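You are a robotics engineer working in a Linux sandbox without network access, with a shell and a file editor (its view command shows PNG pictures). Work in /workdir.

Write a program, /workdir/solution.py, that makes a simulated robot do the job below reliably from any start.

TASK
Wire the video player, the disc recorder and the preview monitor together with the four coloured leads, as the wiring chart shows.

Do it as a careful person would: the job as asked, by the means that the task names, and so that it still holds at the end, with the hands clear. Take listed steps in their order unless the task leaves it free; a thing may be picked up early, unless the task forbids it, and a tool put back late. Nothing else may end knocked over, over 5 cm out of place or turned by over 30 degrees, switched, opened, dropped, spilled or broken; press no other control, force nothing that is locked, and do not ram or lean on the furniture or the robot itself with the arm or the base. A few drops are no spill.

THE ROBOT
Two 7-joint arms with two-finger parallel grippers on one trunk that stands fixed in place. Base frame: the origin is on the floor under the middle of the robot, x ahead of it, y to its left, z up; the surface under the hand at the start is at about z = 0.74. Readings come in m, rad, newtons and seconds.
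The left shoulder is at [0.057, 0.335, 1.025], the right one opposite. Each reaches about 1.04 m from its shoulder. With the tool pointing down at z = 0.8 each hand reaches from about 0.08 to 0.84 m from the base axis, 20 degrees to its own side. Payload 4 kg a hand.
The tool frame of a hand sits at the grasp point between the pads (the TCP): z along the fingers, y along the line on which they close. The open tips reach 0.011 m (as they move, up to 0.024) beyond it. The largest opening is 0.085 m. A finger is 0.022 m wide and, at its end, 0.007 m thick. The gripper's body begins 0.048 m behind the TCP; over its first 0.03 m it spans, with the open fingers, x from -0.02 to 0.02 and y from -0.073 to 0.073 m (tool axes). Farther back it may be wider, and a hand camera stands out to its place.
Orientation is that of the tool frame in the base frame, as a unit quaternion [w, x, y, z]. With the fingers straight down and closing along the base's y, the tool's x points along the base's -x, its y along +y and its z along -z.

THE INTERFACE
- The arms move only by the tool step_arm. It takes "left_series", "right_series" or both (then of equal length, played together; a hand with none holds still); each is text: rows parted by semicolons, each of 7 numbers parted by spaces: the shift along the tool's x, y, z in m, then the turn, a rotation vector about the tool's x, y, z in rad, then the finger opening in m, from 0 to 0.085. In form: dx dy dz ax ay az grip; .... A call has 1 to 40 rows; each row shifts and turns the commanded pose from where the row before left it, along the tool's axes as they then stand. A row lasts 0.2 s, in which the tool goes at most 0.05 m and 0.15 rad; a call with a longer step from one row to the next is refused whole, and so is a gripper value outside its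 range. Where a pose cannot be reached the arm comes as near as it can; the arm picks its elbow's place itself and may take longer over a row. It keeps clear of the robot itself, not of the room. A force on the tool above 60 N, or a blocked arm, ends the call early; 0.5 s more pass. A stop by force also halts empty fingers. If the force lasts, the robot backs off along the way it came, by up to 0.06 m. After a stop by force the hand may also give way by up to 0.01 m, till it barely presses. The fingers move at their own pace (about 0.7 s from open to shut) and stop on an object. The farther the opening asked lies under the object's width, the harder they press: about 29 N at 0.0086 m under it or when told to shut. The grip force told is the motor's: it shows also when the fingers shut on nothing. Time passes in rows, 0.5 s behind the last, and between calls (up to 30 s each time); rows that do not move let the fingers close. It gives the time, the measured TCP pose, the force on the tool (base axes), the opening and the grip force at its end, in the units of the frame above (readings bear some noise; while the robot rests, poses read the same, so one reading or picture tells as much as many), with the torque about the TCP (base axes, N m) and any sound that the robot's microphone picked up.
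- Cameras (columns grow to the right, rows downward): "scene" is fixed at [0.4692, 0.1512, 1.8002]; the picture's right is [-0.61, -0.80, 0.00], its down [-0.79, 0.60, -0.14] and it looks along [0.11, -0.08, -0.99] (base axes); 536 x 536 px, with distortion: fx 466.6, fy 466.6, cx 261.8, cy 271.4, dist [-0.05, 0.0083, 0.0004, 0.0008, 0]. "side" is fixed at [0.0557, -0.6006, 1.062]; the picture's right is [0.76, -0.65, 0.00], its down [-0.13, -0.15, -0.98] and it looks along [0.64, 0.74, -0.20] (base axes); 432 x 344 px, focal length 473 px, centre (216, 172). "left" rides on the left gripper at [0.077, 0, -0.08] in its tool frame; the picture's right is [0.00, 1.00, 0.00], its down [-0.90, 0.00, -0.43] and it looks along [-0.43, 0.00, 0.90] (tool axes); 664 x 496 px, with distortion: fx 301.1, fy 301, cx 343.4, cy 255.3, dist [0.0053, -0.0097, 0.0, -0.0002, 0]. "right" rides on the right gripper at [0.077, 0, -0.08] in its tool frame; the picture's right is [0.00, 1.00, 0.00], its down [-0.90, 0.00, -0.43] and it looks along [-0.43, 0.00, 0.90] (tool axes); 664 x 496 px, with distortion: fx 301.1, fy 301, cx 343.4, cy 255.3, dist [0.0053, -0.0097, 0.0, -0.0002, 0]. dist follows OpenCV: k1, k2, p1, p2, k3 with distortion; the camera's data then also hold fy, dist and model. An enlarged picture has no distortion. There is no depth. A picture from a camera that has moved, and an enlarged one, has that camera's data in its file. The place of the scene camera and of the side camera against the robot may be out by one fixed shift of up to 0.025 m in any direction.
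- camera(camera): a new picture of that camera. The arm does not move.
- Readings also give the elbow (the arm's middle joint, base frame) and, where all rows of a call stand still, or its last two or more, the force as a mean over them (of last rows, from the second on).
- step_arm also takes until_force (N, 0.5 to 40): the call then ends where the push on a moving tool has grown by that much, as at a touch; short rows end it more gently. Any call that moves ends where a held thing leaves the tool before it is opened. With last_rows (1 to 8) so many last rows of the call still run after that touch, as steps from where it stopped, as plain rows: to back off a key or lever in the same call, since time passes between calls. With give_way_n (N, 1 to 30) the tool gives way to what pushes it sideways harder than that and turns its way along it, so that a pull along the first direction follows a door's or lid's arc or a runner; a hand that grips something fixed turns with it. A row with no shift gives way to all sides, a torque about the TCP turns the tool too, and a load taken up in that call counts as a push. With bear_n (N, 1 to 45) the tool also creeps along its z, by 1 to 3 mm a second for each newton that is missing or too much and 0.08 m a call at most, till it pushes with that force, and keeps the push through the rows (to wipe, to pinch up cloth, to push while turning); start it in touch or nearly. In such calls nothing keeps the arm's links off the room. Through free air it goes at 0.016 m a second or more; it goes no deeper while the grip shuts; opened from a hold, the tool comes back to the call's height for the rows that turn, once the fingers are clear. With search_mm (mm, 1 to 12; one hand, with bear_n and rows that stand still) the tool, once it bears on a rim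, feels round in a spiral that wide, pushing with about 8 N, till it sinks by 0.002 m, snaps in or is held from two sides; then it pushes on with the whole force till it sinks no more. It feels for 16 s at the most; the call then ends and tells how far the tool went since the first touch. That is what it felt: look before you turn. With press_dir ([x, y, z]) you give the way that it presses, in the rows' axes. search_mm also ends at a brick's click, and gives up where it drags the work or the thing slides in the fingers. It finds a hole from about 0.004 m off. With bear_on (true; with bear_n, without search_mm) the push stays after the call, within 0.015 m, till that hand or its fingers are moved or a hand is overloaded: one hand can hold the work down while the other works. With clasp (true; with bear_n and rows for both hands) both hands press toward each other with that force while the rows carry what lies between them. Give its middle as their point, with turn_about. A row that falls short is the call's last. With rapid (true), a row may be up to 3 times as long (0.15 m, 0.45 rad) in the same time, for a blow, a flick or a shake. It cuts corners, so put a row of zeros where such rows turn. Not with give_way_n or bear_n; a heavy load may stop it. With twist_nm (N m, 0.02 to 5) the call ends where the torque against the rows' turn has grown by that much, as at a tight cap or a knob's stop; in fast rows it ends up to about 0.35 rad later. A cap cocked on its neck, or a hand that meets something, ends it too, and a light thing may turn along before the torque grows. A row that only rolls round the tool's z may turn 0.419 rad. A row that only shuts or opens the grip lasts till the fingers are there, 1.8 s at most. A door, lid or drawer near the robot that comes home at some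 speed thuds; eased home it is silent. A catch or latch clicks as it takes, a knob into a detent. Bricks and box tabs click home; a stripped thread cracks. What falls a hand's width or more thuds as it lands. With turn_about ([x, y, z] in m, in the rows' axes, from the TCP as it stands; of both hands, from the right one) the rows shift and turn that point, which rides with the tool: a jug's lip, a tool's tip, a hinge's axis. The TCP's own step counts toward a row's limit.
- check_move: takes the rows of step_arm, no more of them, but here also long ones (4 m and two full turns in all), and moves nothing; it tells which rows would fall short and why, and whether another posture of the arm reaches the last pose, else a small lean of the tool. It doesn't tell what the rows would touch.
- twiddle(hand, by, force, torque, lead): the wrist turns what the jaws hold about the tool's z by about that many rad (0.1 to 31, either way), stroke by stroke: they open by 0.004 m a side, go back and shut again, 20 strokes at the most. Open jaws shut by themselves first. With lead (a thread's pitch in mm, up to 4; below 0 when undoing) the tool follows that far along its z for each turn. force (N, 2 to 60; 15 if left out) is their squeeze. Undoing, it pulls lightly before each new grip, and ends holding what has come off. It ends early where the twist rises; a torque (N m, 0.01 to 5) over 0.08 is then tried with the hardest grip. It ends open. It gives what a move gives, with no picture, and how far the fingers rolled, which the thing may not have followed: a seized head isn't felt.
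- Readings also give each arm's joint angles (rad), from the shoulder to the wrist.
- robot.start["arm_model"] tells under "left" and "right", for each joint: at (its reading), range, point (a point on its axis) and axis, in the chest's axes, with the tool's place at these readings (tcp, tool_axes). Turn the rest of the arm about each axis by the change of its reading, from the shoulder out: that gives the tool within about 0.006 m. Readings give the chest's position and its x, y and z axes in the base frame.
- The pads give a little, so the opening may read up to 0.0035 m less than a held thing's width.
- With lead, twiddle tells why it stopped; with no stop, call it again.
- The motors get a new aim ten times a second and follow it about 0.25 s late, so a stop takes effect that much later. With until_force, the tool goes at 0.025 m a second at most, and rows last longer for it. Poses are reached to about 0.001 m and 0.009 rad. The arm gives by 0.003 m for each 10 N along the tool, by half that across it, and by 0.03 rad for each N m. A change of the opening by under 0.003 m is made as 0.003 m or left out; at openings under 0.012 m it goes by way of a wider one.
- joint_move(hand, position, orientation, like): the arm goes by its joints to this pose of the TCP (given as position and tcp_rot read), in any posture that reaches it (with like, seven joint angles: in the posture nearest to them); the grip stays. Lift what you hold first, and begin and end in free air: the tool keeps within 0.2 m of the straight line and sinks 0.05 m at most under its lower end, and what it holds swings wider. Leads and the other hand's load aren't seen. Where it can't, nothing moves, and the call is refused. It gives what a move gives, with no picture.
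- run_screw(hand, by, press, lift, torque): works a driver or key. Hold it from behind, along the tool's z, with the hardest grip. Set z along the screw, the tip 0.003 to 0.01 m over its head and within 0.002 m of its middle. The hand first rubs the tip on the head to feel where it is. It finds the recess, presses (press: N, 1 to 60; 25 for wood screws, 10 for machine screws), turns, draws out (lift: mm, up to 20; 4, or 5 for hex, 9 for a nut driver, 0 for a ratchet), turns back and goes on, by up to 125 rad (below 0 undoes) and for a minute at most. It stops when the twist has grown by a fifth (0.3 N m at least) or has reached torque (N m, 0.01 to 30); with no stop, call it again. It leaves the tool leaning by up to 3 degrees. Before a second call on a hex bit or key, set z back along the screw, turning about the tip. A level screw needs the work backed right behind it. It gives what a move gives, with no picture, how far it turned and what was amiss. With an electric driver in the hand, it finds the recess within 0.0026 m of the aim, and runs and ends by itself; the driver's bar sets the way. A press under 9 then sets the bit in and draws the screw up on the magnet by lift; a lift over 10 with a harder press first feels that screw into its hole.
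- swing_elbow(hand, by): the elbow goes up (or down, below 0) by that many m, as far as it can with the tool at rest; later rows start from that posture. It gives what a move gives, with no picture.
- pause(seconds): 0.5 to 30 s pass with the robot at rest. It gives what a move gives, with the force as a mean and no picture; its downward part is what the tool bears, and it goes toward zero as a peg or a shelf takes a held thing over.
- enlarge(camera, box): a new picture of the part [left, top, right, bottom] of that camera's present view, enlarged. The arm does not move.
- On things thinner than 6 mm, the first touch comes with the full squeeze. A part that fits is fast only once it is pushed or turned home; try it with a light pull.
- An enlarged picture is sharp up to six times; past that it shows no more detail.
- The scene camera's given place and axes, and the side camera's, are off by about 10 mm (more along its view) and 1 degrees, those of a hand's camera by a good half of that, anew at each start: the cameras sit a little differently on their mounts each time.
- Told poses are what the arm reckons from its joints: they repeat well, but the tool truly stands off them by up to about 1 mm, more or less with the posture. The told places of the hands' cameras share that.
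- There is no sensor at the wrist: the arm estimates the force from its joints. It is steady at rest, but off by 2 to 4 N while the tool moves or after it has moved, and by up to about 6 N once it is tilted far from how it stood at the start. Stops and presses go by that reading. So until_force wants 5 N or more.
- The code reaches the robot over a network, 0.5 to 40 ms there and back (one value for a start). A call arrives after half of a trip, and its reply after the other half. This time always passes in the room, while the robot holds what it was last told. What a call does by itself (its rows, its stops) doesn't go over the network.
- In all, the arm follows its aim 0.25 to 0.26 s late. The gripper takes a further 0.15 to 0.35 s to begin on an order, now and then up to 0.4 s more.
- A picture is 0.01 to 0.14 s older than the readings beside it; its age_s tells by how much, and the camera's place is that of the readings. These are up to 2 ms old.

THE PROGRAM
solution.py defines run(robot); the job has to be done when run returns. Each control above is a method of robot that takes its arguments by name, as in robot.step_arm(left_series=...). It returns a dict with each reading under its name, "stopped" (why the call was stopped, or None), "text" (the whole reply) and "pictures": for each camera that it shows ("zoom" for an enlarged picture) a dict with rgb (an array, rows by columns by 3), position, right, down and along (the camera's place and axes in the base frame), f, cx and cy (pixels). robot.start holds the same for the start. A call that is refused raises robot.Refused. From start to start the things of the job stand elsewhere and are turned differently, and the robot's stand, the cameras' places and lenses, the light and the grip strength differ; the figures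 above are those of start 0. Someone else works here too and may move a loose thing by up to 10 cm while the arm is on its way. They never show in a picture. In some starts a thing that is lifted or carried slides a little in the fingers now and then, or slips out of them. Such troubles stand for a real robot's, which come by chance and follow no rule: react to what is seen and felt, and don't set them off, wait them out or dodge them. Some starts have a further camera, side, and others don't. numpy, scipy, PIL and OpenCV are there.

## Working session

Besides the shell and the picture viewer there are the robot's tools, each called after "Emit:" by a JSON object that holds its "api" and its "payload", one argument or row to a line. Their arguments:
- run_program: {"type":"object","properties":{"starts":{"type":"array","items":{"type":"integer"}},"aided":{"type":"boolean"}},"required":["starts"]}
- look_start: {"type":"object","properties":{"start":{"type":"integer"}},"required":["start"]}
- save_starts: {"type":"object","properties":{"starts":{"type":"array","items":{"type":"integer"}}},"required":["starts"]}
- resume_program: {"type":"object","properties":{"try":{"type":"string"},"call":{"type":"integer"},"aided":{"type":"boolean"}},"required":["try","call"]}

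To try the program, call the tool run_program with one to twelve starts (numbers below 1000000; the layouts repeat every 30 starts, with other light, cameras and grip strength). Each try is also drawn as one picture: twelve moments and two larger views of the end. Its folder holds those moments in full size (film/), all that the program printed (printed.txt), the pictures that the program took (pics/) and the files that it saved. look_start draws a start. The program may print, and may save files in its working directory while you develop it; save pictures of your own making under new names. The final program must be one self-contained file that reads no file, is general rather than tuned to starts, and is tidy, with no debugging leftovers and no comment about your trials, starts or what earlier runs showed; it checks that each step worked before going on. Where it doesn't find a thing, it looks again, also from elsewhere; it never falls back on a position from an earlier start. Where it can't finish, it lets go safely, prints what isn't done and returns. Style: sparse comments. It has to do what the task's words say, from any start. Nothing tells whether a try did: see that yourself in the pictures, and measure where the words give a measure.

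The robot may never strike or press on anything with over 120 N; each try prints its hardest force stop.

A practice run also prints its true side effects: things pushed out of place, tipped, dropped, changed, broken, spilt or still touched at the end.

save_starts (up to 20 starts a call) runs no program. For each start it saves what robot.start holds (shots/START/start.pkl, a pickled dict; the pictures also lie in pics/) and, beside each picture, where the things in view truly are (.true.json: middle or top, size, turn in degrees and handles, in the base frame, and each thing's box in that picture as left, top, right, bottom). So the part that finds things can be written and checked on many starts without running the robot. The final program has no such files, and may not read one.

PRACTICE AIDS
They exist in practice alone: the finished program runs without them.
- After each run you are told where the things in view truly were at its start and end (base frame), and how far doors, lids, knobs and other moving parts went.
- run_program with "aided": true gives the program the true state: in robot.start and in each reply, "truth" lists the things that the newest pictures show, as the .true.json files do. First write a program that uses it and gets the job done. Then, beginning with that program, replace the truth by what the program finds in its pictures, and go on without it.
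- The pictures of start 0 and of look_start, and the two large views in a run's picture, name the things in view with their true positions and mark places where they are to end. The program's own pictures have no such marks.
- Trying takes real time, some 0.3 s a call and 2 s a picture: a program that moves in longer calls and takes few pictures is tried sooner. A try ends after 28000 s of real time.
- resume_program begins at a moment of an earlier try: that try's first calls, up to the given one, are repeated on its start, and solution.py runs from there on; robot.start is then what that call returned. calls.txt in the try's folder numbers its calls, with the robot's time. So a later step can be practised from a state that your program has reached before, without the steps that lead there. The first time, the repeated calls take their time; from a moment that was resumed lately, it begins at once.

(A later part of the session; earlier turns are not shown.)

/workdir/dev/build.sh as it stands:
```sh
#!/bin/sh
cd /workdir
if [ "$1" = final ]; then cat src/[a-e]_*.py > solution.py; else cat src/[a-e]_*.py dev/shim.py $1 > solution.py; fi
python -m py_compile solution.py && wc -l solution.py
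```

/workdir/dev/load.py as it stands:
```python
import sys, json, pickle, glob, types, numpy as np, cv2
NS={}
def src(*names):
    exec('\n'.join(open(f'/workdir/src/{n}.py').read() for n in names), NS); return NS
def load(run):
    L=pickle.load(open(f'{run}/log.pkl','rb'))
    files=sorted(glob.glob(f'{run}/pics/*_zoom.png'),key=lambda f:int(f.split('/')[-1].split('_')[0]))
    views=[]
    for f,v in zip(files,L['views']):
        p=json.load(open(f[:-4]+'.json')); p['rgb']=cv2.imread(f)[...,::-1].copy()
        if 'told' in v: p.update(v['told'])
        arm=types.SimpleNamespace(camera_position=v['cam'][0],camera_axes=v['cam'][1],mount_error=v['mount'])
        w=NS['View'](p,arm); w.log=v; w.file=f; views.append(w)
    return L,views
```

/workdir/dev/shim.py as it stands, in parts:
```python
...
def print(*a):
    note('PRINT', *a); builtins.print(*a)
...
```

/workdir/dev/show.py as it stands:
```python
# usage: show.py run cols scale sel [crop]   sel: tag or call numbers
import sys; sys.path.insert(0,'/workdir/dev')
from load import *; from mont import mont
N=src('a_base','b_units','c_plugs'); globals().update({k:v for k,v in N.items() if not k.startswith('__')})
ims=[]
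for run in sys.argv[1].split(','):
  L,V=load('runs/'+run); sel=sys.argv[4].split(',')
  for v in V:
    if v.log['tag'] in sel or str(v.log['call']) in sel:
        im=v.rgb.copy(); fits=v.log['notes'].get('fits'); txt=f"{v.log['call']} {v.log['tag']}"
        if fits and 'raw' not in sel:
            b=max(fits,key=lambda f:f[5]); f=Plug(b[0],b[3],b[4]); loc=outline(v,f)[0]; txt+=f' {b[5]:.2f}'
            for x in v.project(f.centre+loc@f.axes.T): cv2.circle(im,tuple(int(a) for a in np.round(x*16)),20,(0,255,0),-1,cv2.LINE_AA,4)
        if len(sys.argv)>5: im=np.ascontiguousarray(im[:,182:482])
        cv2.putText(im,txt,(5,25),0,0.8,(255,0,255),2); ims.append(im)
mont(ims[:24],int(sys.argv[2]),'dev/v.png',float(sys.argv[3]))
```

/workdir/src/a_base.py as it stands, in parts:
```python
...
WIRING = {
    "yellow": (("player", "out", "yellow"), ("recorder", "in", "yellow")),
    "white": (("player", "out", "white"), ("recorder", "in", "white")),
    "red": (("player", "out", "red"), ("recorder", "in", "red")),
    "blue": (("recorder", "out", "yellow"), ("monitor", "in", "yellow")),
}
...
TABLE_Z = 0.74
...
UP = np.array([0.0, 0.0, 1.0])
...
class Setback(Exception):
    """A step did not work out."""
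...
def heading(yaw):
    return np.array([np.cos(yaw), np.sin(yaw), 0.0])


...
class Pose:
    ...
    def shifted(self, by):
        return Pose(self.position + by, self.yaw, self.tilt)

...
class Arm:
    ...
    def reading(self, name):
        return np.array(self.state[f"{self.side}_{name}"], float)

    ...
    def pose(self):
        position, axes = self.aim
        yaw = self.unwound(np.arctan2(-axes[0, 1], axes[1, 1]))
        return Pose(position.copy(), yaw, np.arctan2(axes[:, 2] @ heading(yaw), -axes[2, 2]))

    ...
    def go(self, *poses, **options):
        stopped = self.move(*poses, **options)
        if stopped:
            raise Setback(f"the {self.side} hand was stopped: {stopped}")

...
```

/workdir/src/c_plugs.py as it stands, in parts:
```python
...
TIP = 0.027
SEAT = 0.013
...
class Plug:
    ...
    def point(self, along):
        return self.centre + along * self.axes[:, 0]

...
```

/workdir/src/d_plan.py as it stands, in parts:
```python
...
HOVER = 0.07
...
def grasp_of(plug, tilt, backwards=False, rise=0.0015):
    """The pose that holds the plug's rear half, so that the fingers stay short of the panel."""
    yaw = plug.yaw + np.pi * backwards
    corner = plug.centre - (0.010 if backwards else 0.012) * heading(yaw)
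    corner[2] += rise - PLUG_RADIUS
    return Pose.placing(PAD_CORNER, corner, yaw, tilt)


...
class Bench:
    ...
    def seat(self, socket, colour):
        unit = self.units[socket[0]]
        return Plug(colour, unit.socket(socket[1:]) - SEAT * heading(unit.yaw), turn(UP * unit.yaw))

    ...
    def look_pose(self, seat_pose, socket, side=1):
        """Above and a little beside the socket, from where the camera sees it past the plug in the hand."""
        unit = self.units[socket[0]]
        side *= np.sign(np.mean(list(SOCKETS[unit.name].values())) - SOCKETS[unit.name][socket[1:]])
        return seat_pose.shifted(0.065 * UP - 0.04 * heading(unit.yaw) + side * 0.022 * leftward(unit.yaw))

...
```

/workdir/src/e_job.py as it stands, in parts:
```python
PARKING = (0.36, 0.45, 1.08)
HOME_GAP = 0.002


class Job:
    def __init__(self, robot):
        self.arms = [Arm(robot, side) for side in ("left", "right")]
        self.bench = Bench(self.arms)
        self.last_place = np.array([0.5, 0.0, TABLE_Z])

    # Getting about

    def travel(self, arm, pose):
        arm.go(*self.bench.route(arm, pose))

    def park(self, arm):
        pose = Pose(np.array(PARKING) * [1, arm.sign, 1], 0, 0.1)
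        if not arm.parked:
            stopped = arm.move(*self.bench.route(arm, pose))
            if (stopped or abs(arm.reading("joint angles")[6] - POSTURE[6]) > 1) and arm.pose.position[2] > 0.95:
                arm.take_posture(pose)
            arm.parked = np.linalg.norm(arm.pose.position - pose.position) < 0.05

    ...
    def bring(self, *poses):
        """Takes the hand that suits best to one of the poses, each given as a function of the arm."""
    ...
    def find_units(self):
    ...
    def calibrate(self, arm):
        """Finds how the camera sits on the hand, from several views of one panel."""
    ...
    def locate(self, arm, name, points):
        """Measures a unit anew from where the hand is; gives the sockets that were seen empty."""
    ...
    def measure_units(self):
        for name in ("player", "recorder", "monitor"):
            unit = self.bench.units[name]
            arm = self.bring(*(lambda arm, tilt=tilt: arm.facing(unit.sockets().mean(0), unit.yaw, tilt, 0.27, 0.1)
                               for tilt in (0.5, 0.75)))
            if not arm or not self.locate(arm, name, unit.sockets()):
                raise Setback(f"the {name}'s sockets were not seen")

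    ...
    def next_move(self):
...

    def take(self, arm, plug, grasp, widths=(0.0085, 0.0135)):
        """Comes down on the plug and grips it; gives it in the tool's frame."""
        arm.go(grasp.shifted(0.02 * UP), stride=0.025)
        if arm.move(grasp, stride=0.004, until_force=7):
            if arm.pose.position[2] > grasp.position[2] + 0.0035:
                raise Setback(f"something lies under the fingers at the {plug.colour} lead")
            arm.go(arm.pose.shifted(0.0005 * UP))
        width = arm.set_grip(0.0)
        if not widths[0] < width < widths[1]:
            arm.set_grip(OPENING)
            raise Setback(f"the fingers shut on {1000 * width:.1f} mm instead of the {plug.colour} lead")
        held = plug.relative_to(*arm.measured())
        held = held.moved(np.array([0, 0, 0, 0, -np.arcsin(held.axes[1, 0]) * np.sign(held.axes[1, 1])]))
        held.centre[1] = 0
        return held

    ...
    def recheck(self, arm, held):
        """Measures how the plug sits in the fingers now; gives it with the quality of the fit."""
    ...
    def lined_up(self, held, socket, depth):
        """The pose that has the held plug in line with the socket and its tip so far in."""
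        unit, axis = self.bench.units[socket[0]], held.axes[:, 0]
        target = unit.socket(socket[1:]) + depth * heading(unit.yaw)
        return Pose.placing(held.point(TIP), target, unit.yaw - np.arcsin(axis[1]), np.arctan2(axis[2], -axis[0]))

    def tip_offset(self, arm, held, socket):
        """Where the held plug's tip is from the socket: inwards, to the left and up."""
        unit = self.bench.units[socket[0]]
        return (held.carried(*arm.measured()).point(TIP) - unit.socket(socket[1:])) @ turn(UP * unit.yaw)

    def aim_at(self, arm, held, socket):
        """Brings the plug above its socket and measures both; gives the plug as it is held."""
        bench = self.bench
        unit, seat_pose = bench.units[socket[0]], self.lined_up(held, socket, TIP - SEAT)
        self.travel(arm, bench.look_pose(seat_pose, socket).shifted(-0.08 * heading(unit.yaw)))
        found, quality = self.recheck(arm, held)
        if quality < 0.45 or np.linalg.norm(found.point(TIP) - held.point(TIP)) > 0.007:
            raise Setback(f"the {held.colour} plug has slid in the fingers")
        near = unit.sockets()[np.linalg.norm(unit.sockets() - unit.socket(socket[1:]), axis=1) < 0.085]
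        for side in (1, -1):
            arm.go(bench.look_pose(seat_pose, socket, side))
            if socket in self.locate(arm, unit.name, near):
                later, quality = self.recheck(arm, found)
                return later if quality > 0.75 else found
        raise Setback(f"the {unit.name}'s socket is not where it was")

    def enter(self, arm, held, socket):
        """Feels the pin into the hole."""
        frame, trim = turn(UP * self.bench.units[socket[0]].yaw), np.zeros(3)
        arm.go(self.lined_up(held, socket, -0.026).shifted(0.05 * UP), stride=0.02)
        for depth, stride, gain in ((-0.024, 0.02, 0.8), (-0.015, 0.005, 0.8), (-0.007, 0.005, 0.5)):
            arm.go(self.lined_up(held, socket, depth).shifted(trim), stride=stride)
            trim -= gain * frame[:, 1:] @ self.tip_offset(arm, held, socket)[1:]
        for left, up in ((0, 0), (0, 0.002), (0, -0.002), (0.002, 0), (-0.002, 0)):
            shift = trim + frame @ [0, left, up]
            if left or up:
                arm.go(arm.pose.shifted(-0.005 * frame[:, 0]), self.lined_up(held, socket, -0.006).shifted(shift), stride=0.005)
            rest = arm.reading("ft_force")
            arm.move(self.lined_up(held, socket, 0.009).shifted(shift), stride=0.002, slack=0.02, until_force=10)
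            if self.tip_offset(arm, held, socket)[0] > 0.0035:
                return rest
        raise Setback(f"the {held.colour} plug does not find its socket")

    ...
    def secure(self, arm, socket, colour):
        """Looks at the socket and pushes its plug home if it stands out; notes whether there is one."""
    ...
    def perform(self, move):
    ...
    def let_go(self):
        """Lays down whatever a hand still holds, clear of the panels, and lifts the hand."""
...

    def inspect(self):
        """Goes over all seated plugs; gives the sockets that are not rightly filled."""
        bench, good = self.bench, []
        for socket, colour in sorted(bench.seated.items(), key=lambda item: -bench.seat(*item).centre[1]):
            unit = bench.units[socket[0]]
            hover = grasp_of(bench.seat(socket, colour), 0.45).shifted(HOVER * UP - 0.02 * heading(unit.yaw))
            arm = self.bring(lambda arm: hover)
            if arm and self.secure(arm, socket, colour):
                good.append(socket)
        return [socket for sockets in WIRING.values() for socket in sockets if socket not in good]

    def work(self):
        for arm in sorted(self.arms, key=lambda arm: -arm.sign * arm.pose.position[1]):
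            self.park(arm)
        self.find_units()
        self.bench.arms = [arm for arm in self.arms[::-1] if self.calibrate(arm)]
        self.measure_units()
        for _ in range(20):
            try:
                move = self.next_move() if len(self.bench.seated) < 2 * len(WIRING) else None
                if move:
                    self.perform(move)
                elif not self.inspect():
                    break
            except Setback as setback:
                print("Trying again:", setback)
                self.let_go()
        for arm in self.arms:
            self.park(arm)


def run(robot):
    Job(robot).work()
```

View /workdir/dev/v.png

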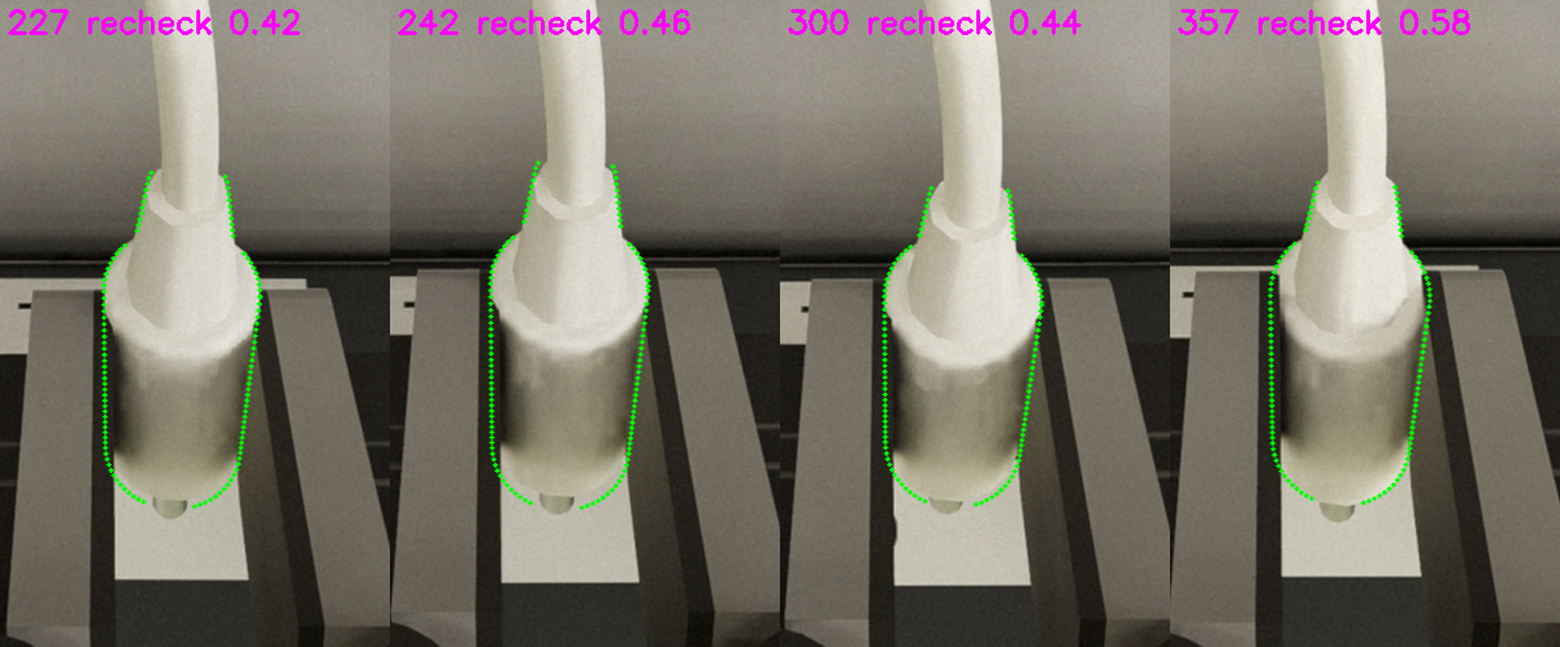

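```bash
cd /workdir && python dev/show.py 014_start15 4 1.0 198,201,360,166 crop && cp dev/v.png dev/v1.png && python dev/show.py 014_start13 4 1.0 182,185,213,216 crop && python -c "
import cv2,numpy as np
cv2.imwrite('dev/v.png',np.vstack([cv2.imread('dev/v1.png'),cv2.imread('dev/v.png')]))"
```

```text
(no output)
```

View /workdir/dev/v.png

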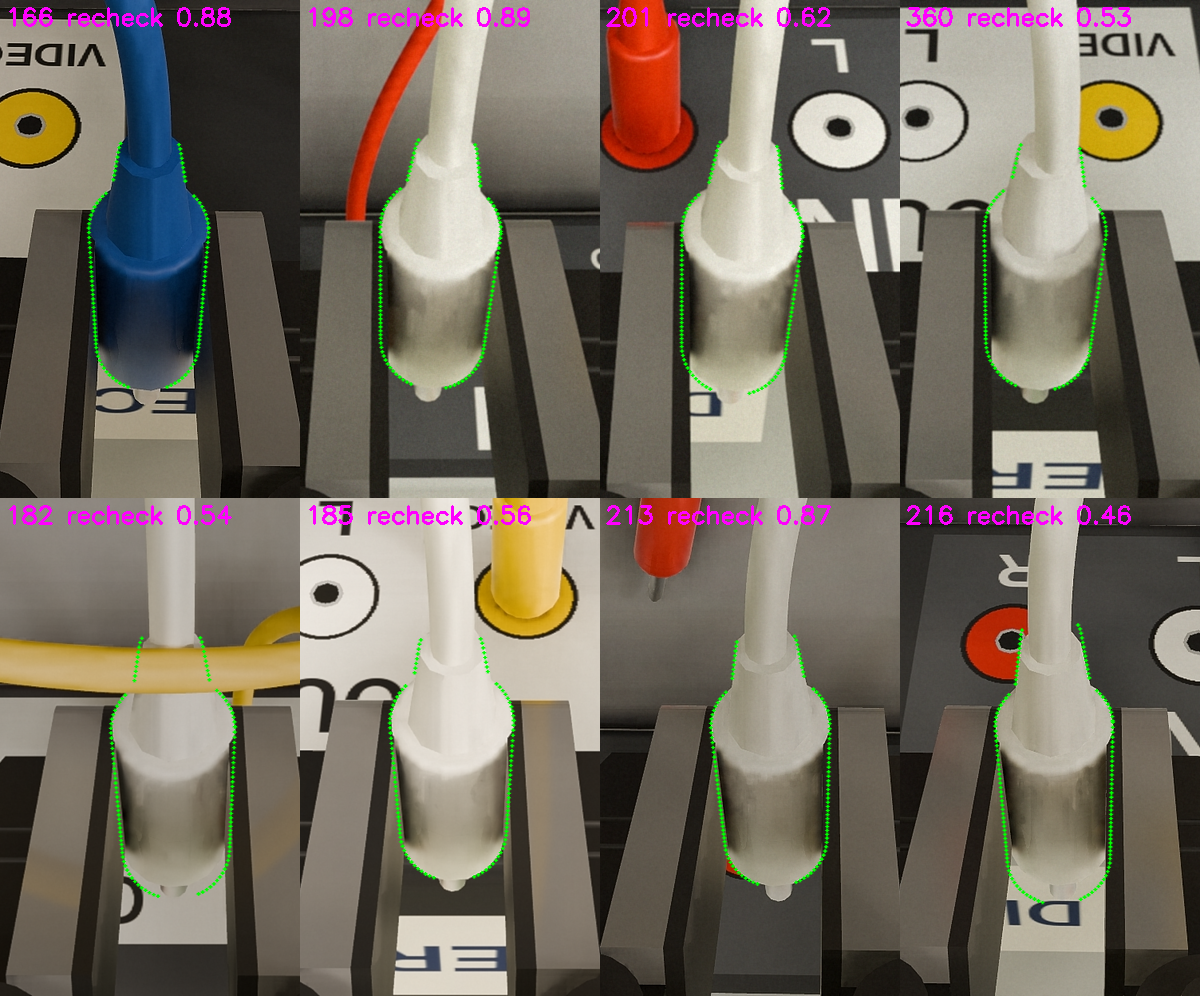

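```bash
cd /workdir && python - <<'EOF'
import re
p='src/e_job.py'; s=open(p).read()
old=s[s.index("    def aim_at("):s.index("    def enter(")]
new='''    def check_hold(self, arm, held, above):
        """Measures the plug in the hand, some way back from the pose and against the table if need be."""
        fits = []
        for back, tilt in ((0.08, 0.0), (0.12, 0.2), (0.05, above.tilt)):
            self.travel(arm, Pose(above.position - back * heading(above.yaw), above.yaw, tilt))
            if arm.reading("grip_width") < GRIP_WIDTHS[0]:
                raise Setback(f"the {held.colour} plug has slipped out of the fingers")
            fits.append(self.recheck(arm, held))
            if fits[-1][1] > 0.75:
                break
        found, quality = max(fits, key=lambda fit: fit[1])
        if quality < 0.45 or np.linalg.norm(found.point(TIP) - held.point(TIP)) > 0.007:
            raise Setback(f"the {held.colour} plug has slid in the fingers")
        return found

    def aim_at(self, arm, held, socket):
        """Brings the plug above its socket and measures both; gives the plug as it is held."""
        bench = self.bench
        unit, seat_pose = bench.units[socket[0]], self.lined_up(held, socket, TIP - SEAT)
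        held = self.check_hold(arm, held, bench.look_pose(seat_pose, socket))
        near = unit.sockets()[np.linalg.norm(unit.sockets() - unit.socket(socket[1:]), axis=1) < 0.085]
        for side in (1, -1):
            arm.go(bench.look_pose(seat_pose, socket, side), stride=0.02)
            if socket in self.locate(arm, unit.name, near):
                later, quality = self.recheck(arm, held)
                return later if quality > 0.75 else held
        self.unsure = True
        raise Setback(f"the {unit.name}'s socket is not where it was")

'''
s=s.replace(old,new)
s=s.replace('''            arm.move(self.lined_up(held, socket, 0.009).shifted(shift), stride=0.002, slack=0.02, until_force=10)
            if self.tip_offset(arm, held, socket)[0] > 0.0035:
                return rest
''','''            for force in (10, 5):
                arm.move(self.lined_up(held, socket, 0.009).shifted(shift), stride=0.002, slack=0.02, until_force=force)
                depth = self.tip_offset(arm, held, socket)[0]
                if depth > 0.0035:
                    return rest
                if depth < 0.0015:
                    break
''')
s=s.replace("widths=(0.0085, 0.0135)","widths=GRIP_WIDTHS")
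s=s.replace("HOME_GAP = 0.002\n","HOME_GAP = 0.002\nGRIP_WIDTHS = (0.0085, 0.0135)\n")
s=s.replace('''        self.last_place = np.array([0.5, 0.0, TABLE_Z])
''','''        self.last_place = np.array([0.5, 0.0, TABLE_Z])
        self.unsure = False
''')
old=s[s.index("    def inspect("):]
new='''    def inspect(self):
        """Measures the units anew and goes over all sockets of the chart; gives those not rightly filled."""
        bench, faults = self.bench, []
        try:
            self.measure_units()
        except Setback:
            self.find_units()
            self.measure_units()
        sockets = [(socket, colour) for colour in WIRING for socket in WIRING[colour]]
        for socket, colour in sorted(sockets, key=lambda item: -bench.seat(*item).centre[1]):
            unit = bench.units[socket[0]]
            hover = grasp_of(bench.seat(socket, colour), 0.45).shifted(HOVER * UP - 0.02 * heading(unit.yaw))
            arm = self.bring(lambda arm: hover)
            if not arm or not self.secure(arm, socket, colour):
                faults.append((socket, colour))
        self.unsure = False
        return faults

    def prepare(self):
        for arm in sorted(self.arms, key=lambda arm: -arm.sign * arm.pose.position[1]):
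            self.park(arm)
        self.find_units()
        self.bench.arms = [arm for arm in self.arms[::-1] if self.calibrate(arm)]
        if not self.bench.arms:
            raise Setback("no hand camera could be calibrated")
        self.measure_units()

    def work(self):
        """Gives what is left undone."""
        ready, idle = False, 0
        for _ in range(45):
            try:
                if not ready:
                    self.prepare()
                    ready = True
                done = len(self.bench.seated) == 2 * len(WIRING)
                move = None if done or self.unsure else self.next_move()
                if move:
                    self.perform(move)
                    continue
                idle += 1
                if not self.inspect() or idle > 5:
                    break
            except Setback as setback:
                print("Trying again:", setback)
                self.let_go()
        for arm in self.arms:
            self.park(arm)


def run(robot):
    Job(robot).work()
'''
s=s.replace(old,new)
open(p,'w').write(s)
EOF
dev/build.sh; nproc
```

```text
1327 solution.py
2
```

Emit:
{"api": "run_program", "payload": {
  "starts": [0,1,2,3,4,5,6,18],
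  "aided": true
}}

```text
start 0: the program ran to its end; ended at 434 s after 391 calls; force stops 0; side effects: none; picture: runs/015_start0/film.png
truly, at the start (base frame, m): white phono lead middle [0.436, 0.356, 0.743]; white phono plug middle [0.555, 0.403, 0.746], turned -89.0 degrees; white phono plug middle [0.557, 0.313, 0.746], turned -89.0 degrees; yellow phono lead middle [0.392, 0.055, 0.742]; yellow phono plug middle [0.506, 0.113, 0.746], turned -83.0 degrees; yellow phono plug middle [0.517, 0.024, 0.746], turned -83.0 degrees; red phono lead middle [0.553, 0.074, 0.745]; red phono plug middle [0.617, 0.174, 0.746], turned -56.0 degrees; red phono plug middle [0.667, 0.1, 0.746], turned -56.0 degrees; blue phono lead middle [0.519, -0.178, 0.743]; blue phono plug middle [0.647, -0.162, 0.746], turned -103.0 degrees; blue phono plug middle [0.626, -0.25, 0.746], turned -103.0 degrees
truly, at the end (base frame, m): white phono lead middle [0.573, 0.199, 0.759]; white phono plug middle [0.671, 0.301, 0.78], turned -89.0 degrees; white phono plug middle [0.697, 0.114, 0.78], turned -90.0 degrees; yellow phono lead middle [0.572, 0.238, 0.76]; yellow phono plug middle [0.671, 0.337, 0.78], turned -89.0 degrees; yellow phono plug middle [0.697, 0.15, 0.78], turned -90.0 degrees; red phono lead middle [0.583, 0.155, 0.756]; red phono plug middle [0.672, 0.265, 0.78], turned -89.0 degrees; red phono plug middle [0.697, 0.078, 0.78], turned -90.0 degrees; blue phono lead middle [0.609, -0.098, 0.759]; blue phono plug middle [0.697, 0.005, 0.78], turned -90.0 degrees; blue phono plug middle [0.74, -0.195, 0.78], turned -103.0 degrees
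Trying again: the yellow plug is not where it was
Trying again: the yellow plug is not where it was

start 1: the program ran to its end; ended at 1038 s after 954 calls; force stops 0; side effects: none; picture: runs/015_start1/film.png
truly, at the start (base frame, m): white phono lead middle [0.511, 0.288, 0.743]; white phono plug middle [0.634, 0.251, 0.746], turned -127.0 degrees; white phono plug middle [0.58, 0.18, 0.746], turned -127.0 degrees; yellow phono lead middle [0.493, -0.042, 0.743]; yellow phono plug middle [0.619, -0.029, 0.746], turned -110.0 degrees; yellow phono plug middle [0.598, -0.122, 0.746], turned -105.0 degrees; red phono lead middle [0.5, -0.154, 0.744]; red phono plug middle [0.551, -0.031, 0.746], turned -52.0 degrees; red phono plug middle [0.651, -0.163, 0.746], turned -78.0 degrees; blue phono lead middle [0.585, -0.382, 0.743]; blue phono plug middle [0.713, -0.366, 0.746], turned -104.0 degrees; blue phono plug middle [0.692, -0.454, 0.746], turned -104.0 degrees; video player middle [0.808, 0.229, 0.786], turned -91.0 degrees; disc recorder middle [0.82, -0.125, 0.779], turned -90.0 degrees
truly, at the end (base frame, m): white phono lead middle [0.535, 0.168, 0.752]; white phono plug middle [0.678, 0.156, 0.78], turned -92.0 degrees; white phono plug middle [0.616, 0.169, 0.746], turned -69.0 degrees; yellow phono lead middle [0.578, 0.088, 0.758]; yellow phono plug middle [0.679, 0.192, 0.78], turned -92.0 degrees; yellow phono plug middle [0.697, 0.0, 0.78], turned -90.0 degrees; red phono lead middle [0.577, 0.022, 0.758]; red phono plug middle [0.678, 0.12, 0.78], turned -91.0 degrees; red phono plug middle [0.697, -0.072, 0.78], turned -90.0 degrees; blue phono lead middle [0.616, -0.256, 0.759]; blue phono plug middle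 [0.697, -0.145, 0.78], turned -90.0 degrees; blue phono plug middle [0.75, -0.347, 0.78], turned -90.0 degrees
Trying again: the left hand was stopped: fell short
Trying again: the white plug is not where it was
Trying again: the left hand was stopped: fell short
Trying again: the white plug is not where it was
Trying again: the three units were not found

start 2: the program ran to its end; ended at 415 s after 379 calls; force stops 0; side effects: none; picture: runs/015_start2/film.png
truly, at the start (base frame, m): white phono lead middle [0.441, 0.268, 0.743]; white phono plug middle [0.567, 0.245, 0.746], turned -121.0 degrees; white phono plug middle [0.521, 0.168, 0.746], turned -121.0 degrees; yellow phono lead middle [0.465, 0.048, 0.743]; yellow phono plug middle [0.581, 0.104, 0.746], turned -85.0 degrees; yellow phono plug middle [0.589, 0.014, 0.746], turned -85.0 degrees; red phono lead middle [0.528, -0.21, 0.743]; red phono plug middle [0.655, -0.192, 0.746], turned -102.0 degrees; red phono plug middle [0.637, -0.28, 0.746], turned -102.0 degrees; blue phono lead middle [0.404, -0.197, 0.743]; blue phono plug middle [0.522, -0.146, 0.746], turned -87.0 degrees; blue phono plug middle [0.526, -0.235, 0.746], turned -87.0 degrees; disc recorder middle [0.82, -0.128, 0.779], turned -88.0 degrees
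truly, at the end (base frame, m): white phono lead middle [0.585, 0.046, 0.761]; white phono plug middle [0.694, 0.161, 0.78], turned -83.0 degrees; white phono plug middle [0.694, -0.043, 0.78], turned -89.0 degrees; yellow phono lead middle [0.581, 0.088, 0.759]; yellow phono plug middle [0.69, 0.197, 0.78], turned -83.0 degrees; yellow phono plug middle [0.693, -0.007, 0.78], turned -89.0 degrees; red phono lead middle [0.588, 0.024, 0.758]; red phono plug middle [0.699, 0.125, 0.78], turned -83.0 degrees; red phono plug middle [0.695, -0.079, 0.78], turned -88.0 degrees; blue phono lead middle [0.603, -0.263, 0.759]; blue phono plug middle [0.722, -0.364, 0.78], turned -88.0 degrees; blue phono plug middle [0.698, -0.151, 0.78], turned 91.0 degrees
Trying again: something lies under the fingers at the blue lead

start 3: the program ran to its end; ended at 1891 s after 2114 calls; force stops 0; side effects: none; picture: runs/015_start3/film.png
truly, at the start (base frame, m): white phono lead middle [0.469, 0.283, 0.743]; white phono plug middle [0.596, 0.301, 0.746], turned -103.0 degrees; white phono plug middle [0.577, 0.213, 0.746], turned -103.0 degrees; yellow phono lead middle [0.45, 0.102, 0.743]; yellow phono plug middle [0.564, 0.162, 0.746], turned -83.0 degrees; yellow phono plug middle [0.574, 0.072, 0.746], turned -83.0 degrees; red phono lead middle [0.497, -0.083, 0.743]; red phono plug middle [0.625, -0.068, 0.746], turned -104.0 degrees; red phono plug middle [0.604, -0.156, 0.746], turned -104.0 degrees; blue phono lead middle [0.426, -0.094, 0.744]; blue phono plug middle [0.554, -0.085, 0.746], turned -106.0 degrees; blue phono plug middle [0.529, -0.171, 0.746], turned -106.0 degrees
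truly, at the end (base frame, m): white phono lead middle [0.511, 0.088, 0.754]; white phono plug middle [0.581, 0.169, 0.749], turned -90.0 degrees; white phono plug middle [0.662, 0.048, 0.78], turned -93.0 degrees; yellow phono lead middle [0.537, 0.174, 0.765]; yellow phono plug middle [0.635, 0.258, 0.78], turned -92.0 degrees; yellow phono plug middle [0.663, 0.084, 0.78], turned -93.0 degrees; red phono lead middle [0.536, 0.094, 0.757]; red phono plug middle [0.634, 0.187, 0.78], turned -93.0 degrees; red phono plug middle [0.66, 0.012, 0.78], turned -93.0 degrees; blue phono lead middle [0.596, -0.187, 0.76]; blue phono plug middle [0.656, -0.061, 0.78], turned -93.0 degrees; blue phono plug middle [0.734, -0.3, 0.78], turned -112.0 degrees
Trying again: the blue plug does not find its socket
Trying again: the blue plug does not find its socket
Trying again: the left hand was stopped: fell short
Trying again: the white plug does not find its socket
Trying again: the left hand was stopped: fell short
Trying again: the player's socket is not where it was
Trying again: the three units were not found
Trying again: the three units were not found
Trying again: the three units were not found
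Trying again: the three units were not found
Trying again: the three units were not found
Trying again: the three units were not found
Trying again: the three units were not found
Trying again: the three units were not found
Trying again: the three units were not found
Trying again: the three units were not found
Trying again: the three units were not found
Trying again: the three units were not found
Trying again: the three units were not found
Trying again: the three units were not found
Trying again: the three units were not found
Trying again: the three units were not found
Trying again: the three units were not found
Trying again: the three units were not found
Trying again: the three units were not found
Trying again: the three units were not found
Trying again: the three units were not found
Trying again: the three units were not found
Trying again: the three units were not found
Trying again: the three units were not found
Trying again: the three units were not found
Trying again: the three units were not found
Trying again: the three units were not found
Trying again: the three units were not found
Trying again: the three units were not found
Trying again: the three units were not found
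Trying again: the three units were not found
Trying again: the three units were not found

start 4: the program ran to its end; ended at 373 s after 339 calls; force stops 0; side effects: none; picture: runs/015_start4/film.png
truly, at the start (base frame, m): white phono lead middle [0.425, 0.183, 0.743]; white phono plug middle [0.551, 0.211, 0.746], turned -98.0 degrees; white phono plug middle [0.539, 0.122, 0.746], turned -98.0 degrees; yellow phono lead middle [0.437, -0.075, 0.744]; yellow phono plug middle [0.527, 0.021, 0.746], turned -61.0 degrees; yellow phono plug middle [0.559, -0.058, 0.746], turned -61.0 degrees; red phono lead middle [0.456, -0.173, 0.745]; red phono plug middle [0.578, -0.141, 0.746], turned -97.0 degrees; red phono plug middle [0.574, -0.228, 0.746], turned -96.0 degrees; blue phono lead middle [0.499, -0.254, 0.743]; blue phono plug middle [0.623, -0.282, 0.746], turned -123.0 degrees; blue phono plug middle [0.575, -0.357, 0.746], turned -123.0 degrees
truly, at the end (base frame, m): white phono lead middle [0.592, 0.015, 0.762]; white phono plug middle [0.699, 0.116, 0.78], turned -89.0 degrees; white phono plug middle [0.709, -0.078, 0.78], turned -93.0 degrees; yellow phono lead middle [0.593, 0.055, 0.759]; yellow phono plug middle [0.699, 0.152, 0.78], turned -89.0 degrees; yellow phono plug middle [0.711, -0.042, 0.78], turned -93.0 degrees; red phono lead middle [0.593, -0.014, 0.758]; red phono plug middle [0.699, 0.08, 0.78], turned -89.0 degrees; red phono plug middle [0.707, -0.114, 0.78], turned -92.0 degrees; blue phono lead middle [0.608, -0.291, 0.759]; blue phono plug middle [0.704, -0.187, 0.78], turned -92.0 degrees; blue phono plug middle [0.729, -0.394, 0.78], turned -95.0 degrees

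start 5: the program ran to its end; ended at 3541 s after 3816 calls; force stops 0; side effects: none; picture: runs/015_start5/film.png
truly, at the start (base frame, m): white phono lead middle [0.428, 0.362, 0.743]; white phono plug middle [0.554, 0.339, 0.746], turned -121.0 degrees; white phono plug middle [0.507, 0.262, 0.746], turned -121.0 degrees; yellow phono lead middle [0.377, 0.072, 0.744]; yellow phono plug middle [0.5, 0.071, 0.746], turned -112.0 degrees; yellow phono plug middle [0.479, -0.012, 0.746], turned -112.0 degrees; red phono lead middle [0.456, 0.021, 0.743]; red phono plug middle [0.586, 0.041, 0.746], turned -102.0 degrees; red phono plug middle [0.562, -0.047, 0.746], turned -100.0 degrees; blue phono lead middle [0.422, -0.221, 0.743]; blue phono plug middle [0.503, -0.123, 0.746], turned -60.0 degrees; blue phono plug middle [0.548, -0.201, 0.746], turned -60.0 degrees; preview monitor middle [0.809, -0.302, 0.83], turned -85.0 degrees; disc recorder middle [0.77, -0.025, 0.779], turned -90.0 degrees; video player middle [0.749, 0.349, 0.786], turned -84.0 degrees
truly, at the end (base frame, m): white phono lead middle [0.52, 0.16, 0.759]; white phono plug middle [0.629, 0.26, 0.78], turned -84.0 degrees; white phono plug middle [0.633, 0.09, 0.78], turned -95.0 degrees; yellow phono lead middle [0.523, 0.191, 0.755]; yellow phono plug middle [0.626, 0.296, 0.78], turned -84.0 degrees; yellow phono plug middle [0.638, 0.152, 0.748], turned -75.0 degrees; red phono lead middle [0.522, 0.16, 0.759]; red phono plug middle [0.633, 0.224, 0.78], turned -84.0 degrees; red phono plug middle [0.63, 0.054, 0.78], turned -96.0 degrees; blue phono lead middle [0.548, -0.146, 0.759]; blue phono plug middle [0.624, -0.019, 0.78], turned -95.0 degrees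; blue phono plug middle [0.672, -0.263, 0.78], turned -86.0 degrees
Trying again: the left hand was stopped: stopped in row 9 (left hand): the held thing left the tool; the commanded pose is now the measured one
Trying again: the left hand was stopped: fell short
Trying again: the three units were not found
Trying again: the yellow plug is not where it was
Trying again: the three units were not found
Trying again: the three units were not found
Trying again: the three units were not found
Trying again: the three units were not found
Trying again: the three units were not found
Trying again: the three units were not found
Trying again: the three units were not found
Trying again: the three units were not found
Trying again: the three units were not found
Trying again: the three units were not found
Trying again: the three units were not found
Trying again: the three units were not found
Trying again: the three units were not found
Trying again: the three units were not found
Trying again: the yellow plug is not where it was
Trying again: the three units were not found
Trying again: the yellow plug is not where it was
Trying again: the three units were not found
Trying again: the three units were not found
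Trying again: the three units were not found
Trying again: the three units were not found
Trying again: the three units were not found
Trying again: the three units were not found
Trying again: the three units were not found
Trying again: the three units were not found
Trying again: the three units were not found
Trying again: the three units were not found
Trying again: the three units were not found
Trying again: the three units were not found
Trying again: the yellow plug is not where it was
Trying again: the three units were not found
Trying again: the three units were not found
Trying again: the three units were not found
Trying again: the three units were not found

start 6: the program ran to its end; ended at 1308 s after 1161 calls; force stops 0; side effects: none; picture: runs/015_start6/film.png
truly, at the start (base frame, m): white phono lead middle [0.421, 0.26, 0.743]; white phono plug middle [0.544, 0.224, 0.746], turned -127.0 degrees; white phono plug middle [0.49, 0.152, 0.746], turned -127.0 degrees; yellow phono lead middle [0.385, 0.036, 0.744]; yellow phono plug middle [0.512, 0.057, 0.746], turned -101.0 degrees; yellow phono plug middle [0.495, -0.032, 0.746], turned -101.0 degrees; red phono lead middle [0.482, -0.035, 0.743]; red phono plug middle [0.608, -0.014, 0.746], turned -101.0 degrees; red phono plug middle [0.591, -0.102, 0.746], turned -101.0 degrees; blue phono lead middle [0.411, -0.348, 0.743]; blue phono plug middle [0.498, -0.255, 0.746], turned -64.0 degrees; blue phono plug middle [0.538, -0.335, 0.746], turned -64.0 degrees; video player middle [0.743, 0.233, 0.786], turned -92.0 degrees; disc recorder middle [0.77, -0.125, 0.779], turned -90.0 degrees; preview monitor middle [0.777, -0.436, 0.83], turned -118.0 degrees
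truly, at the end (base frame, m): white phono lead middle [0.505, 0.114, 0.761]; white phono plug middle [0.583, 0.197, 0.78], turned -101.0 degrees; white phono plug middle [0.643, 0.013, 0.78], turned -101.0 degrees; yellow phono lead middle [0.506, 0.129, 0.761]; yellow phono plug middle [0.555, 0.076, 0.746], turned -139.0 degrees; yellow phono plug middle [0.59, 0.233, 0.78], turned -101.0 degrees; red phono lead middle [0.509, 0.105, 0.762]; red phono plug middle [0.576, 0.162, 0.779], turned -101.0 degrees; red phono plug middle [0.636, -0.022, 0.78], turned -102.0 degrees; blue phono lead middle [0.551, -0.203, 0.76]; blue phono plug middle [0.622, -0.094, 0.78], turned -101.0 degrees; blue phono plug middle [0.682, -0.33, 0.78], turned -119.0 degrees
Trying again: the blue plug does not find its socket
Trying again: the blue plug does not find its socket
Trying again: the blue plug does not find its socket
Trying again: the blue plug does not find its socket
Trying again: the left hand was stopped: fell short
Trying again: the recorder's socket is not where it was
Trying again: the left hand was stopped: fell short
Trying again: the left hand was stopped: stopped in row 8 (left hand): the held thing left the tool; the commanded pose is now the measured one
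Trying again: the fingers shut on 14.0 mm instead of the yellow lead
Trying again: the fingers shut on 14.4 mm instead of the yellow lead
Trying again: something lies under the fingers at the white lead
Trying again: something lies under the fingers at the white lead
Trying again: something lies under the fingers at the white lead
Trying again: something lies under the fingers at the white lead
Trying again: something lies under the fingers at the yellow lead
Trying again: the right hand was stopped: fell short
Trying again: the right hand was stopped: fell short
Trying again: something lies under the fingers at the yellow lead

start 18: the program ran to its end; ended at 962 s after 1024 calls; force stops 0; side effects: none; picture: runs/015_start18/film.png
truly, at the start (base frame, m): white phono lead middle [0.302, 0.425, 0.743]; white phono plug middle [0.34, 0.547, 0.746], turned -38.0 degrees; white phono plug middle [0.411, 0.492, 0.746], turned -38.0 degrees; yellow phono lead middle [0.345, 0.506, 0.744]; yellow phono plug middle [0.407, 0.618, 0.746], turned -50.0 degrees; yellow phono plug middle [0.465, 0.55, 0.746], turned -50.0 degrees; red phono lead middle [0.571, 0.285, 0.743]; red phono plug middle [0.56, 0.413, 0.746], turned -16.0 degrees; red phono plug middle [0.646, 0.389, 0.746], turned -16.0 degrees; blue phono lead middle [0.67, 0.163, 0.743]; blue phono plug middle [0.719, 0.282, 0.746], turned -43.0 degrees; blue phono plug middle [0.785, 0.221, 0.746], turned -43.0 degrees; video player middle [0.469, 0.796, 0.786], turned -48.0 degrees; disc recorder middle [0.739, 0.562, 0.779], turned -45.0 degrees
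truly, at the end (base frame, m): white phono lead middle [0.437, 0.511, 0.76]; white phono plug middle [0.424, 0.654, 0.78], turned -48.0 degrees; white phono plug middle [0.589, 0.538, 0.78], turned -45.0 degrees; yellow phono lead middle [0.459, 0.442, 0.752]; yellow phono plug middle [0.333, 0.505, 0.746], turned 70.0 degrees; yellow phono plug middle [0.564, 0.563, 0.78], turned -45.0 degrees; red phono lead middle [0.46, 0.487, 0.759]; red phono plug middle [0.448, 0.627, 0.78], turned -48.0 degrees; red phono plug middle [0.615, 0.513, 0.78], turned -45.0 degrees; blue phono lead middle [0.681, 0.326, 0.759]; blue phono plug middle [0.666, 0.461, 0.78], turned -45.0 degrees; blue phono plug middle [0.841, 0.355, 0.78], turned -50.0 degrees
Trying again: the player's sockets were not seen
Trying again: the left hand was stopped: fell short
```

```bash
cd /workdir; cat > dev/n.sh <<'EOF'
#!/bin/sh
# n.sh run from to : compact notes
awk -v a=${2:-0} -v b=${3:-99999} '{c=substr($0,2,4)+0; if(c>=a&&c<=b)print}' /workdir/runs/$1/notes.txt | sed -e 's/ err \[.*//' -e 's/the force on the tool changed by as much.*/force/' -e 's/np.float64//' -e 's/array//' -e 's/  */ /g' | cut -c1-${4:-190}
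EOF
chmod +x dev/n.sh; dev/n.sh 015_start1 0 9999 | grep -vE " held | gap | unit | push | enter " | head -90
```

```text
[ 17 15s] check right_series right hand would fall short: row 2, 3 (row 2: joint 3, 7 at its end (1 is at the shoulder); short by 0.017 m and 0.175 rad; another posture of the arm reaches th
[ 58 62s] survey 3 views: y(0.60,-0.12,-15,c0.0) y(0.62,-0.03,-20,c0.0) w(0.58,0.18,-35,c0.0) w(0.63,0.25,-35,c0.0) r(0.65,-0.16,10,c0.0) r(0.55,-0.03,40,c0.0) b(0.69,-0.45,-15,c0.0) b(0.71,
[ 60 65s] MOVE left red [ 0.55 -0.03] 40.0 tilt 22.0 -> ('player', 'out', 'red') cost 3.64
[ 65 73s] picked c [-1.9 0. 23.5] tilt 22.1 yaw -0.0 w 12.0 F 26.7 [-2. 1. -1.] q 1.00/2
[ 88 94s] survey 1 views: r(0.62,-0.14,-50,c0.0)
[ 90 98s] MOVE right red [ 0.62 -0.14] -50.0 tilt 22.0 -> ('recorder', 'in', 'red') cost 0.15
[ 95 107s] picked c [-2.2 0. 23.5] tilt 22.4 yaw -0.0 w 12.4 F 26.8 [ 0. -0. -0.] q 0.89/2
[127 138s] survey 3 views: y(0.60,-0.10,-15,c0.0) y(0.62,-0.03,-20,c0.0) w(0.58,0.18,-35,c0.0) w(0.64,0.25,-35,c0.0) b(0.69,-0.45,-15,c0.0) b(0.71,-0.37,-15,c0.0)
[129 141s] MOVE right blue [ 0.71 -0.37] -15.0 tilt 22.0 -> ('recorder', 'out', 'yellow') cost 3.26
[134 148s] picked c [-2.1 0. 24.6] tilt 21.9 yaw 0.0 w 12.4 F 26.4 [-0. 1. 2.] q 1.00/2
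[159 174s] survey 1 views: b(0.60,-0.33,-45,c0.0)
[160 174s] MOVE right blue [ 0.6 -0.33] -45.0 tilt 28.0 -> ('monitor', 'in', 'yellow') cost 0.21
[165 181s] picked c [-2.1 0. 25.5] tilt 28.0 yaw -0.0 w 12.4 F 27.3 [-0. -0. 2.] q 1.00/2
[194 210s] survey 3 views: y(0.60,-0.10,-15,c0.0) y(0.62,-0.03,-20,c0.0) w(0.58,0.18,-35,c0.0) w(0.63,0.25,-35,c0.0)
[195 210s] MOVE left yellow [ 0.62 -0.03] -20.0 tilt 22.0 -> ('player', 'out', 'yellow') cost 3.67
[200 217s] picked c [-1.6 0. 23.8] tilt 22.0 yaw -0.0 w 12.4 F 26.8 [-0. 2. -1.] q 1.00/2
[223 239s] survey 1 views: y(0.61,-0.02,-40,c0.0)
[225 243s] MOVE right yellow [ 0.61 -0.02] -40.0 tilt 22.0 -> ('recorder', 'in', 'yellow') cost 1.16
[230 251s] picked c [-3.2 0. 23.8] tilt 22.0 yaw 0.0 w 12.4 F 26.5 [ 0. 1. -0.] q 1.00/2
[257 278s] survey 2 views: w(0.63,0.25,-35,c0.0) w(0.59,0.18,-40,c1.4)
[258 278s] MOVE left white [0.63 0.25] -35.0 tilt 22.0 -> ('player', 'out', 'white') cost 5.62
[263 285s] picked c [-1.4 0. 23. ] tilt 22.0 yaw -0.0 w 12.4 F 26.6 [-2. 3. 0.] q 1.00/2
[310 333s] survey 9 views: 
[335 362s] survey 9 views: 
[395 424s] survey 9 views: 
[420 452s] survey 9 views: 
[447 475s] PRINT Trying again: the left hand was stopped: fell short
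[471 502s] survey 9 views: 
[496 532s] survey 9 views: 
[556 595s] survey 9 views: 
[576 620s] survey 7 views: w(0.32,0.12,-95,c2.0)
[578 624s] MOVE right white [0.32 0.12] -95.0 tilt 22.0 -> ('recorder', 'in', 'white') cost 6.22
[580 629s] PRINT Trying again: the white plug is not where it was
[605 660s] survey 9 views: 
[630 689s] survey 9 views: 
[642 706s] PRINT Trying again: the left hand was stopped: fell short
[666 732s] survey 9 views: 
[686 754s] survey 7 views: w(0.32,0.12,100,c0.2)
[687 754s] MOVE left white [0.32 0.12] 100.0 tilt 22.0 -> ('recorder', 'in', 'white') cost 1.76
[689 758s] PRINT Trying again: the white plug is not where it was
[708 779s] survey 7 views: w(0.62,0.17,20,c2.0)
[732 806s] survey 9 views: 
[792 868s] survey 9 views: 
[817 898s] survey 9 views: 
[867 942s] PRINT Trying again: the three units were not found
[893 971s] survey 9 views: 
[918 1000s] survey 9 views: 
[954 1038s] END seated 7 real 481s
```

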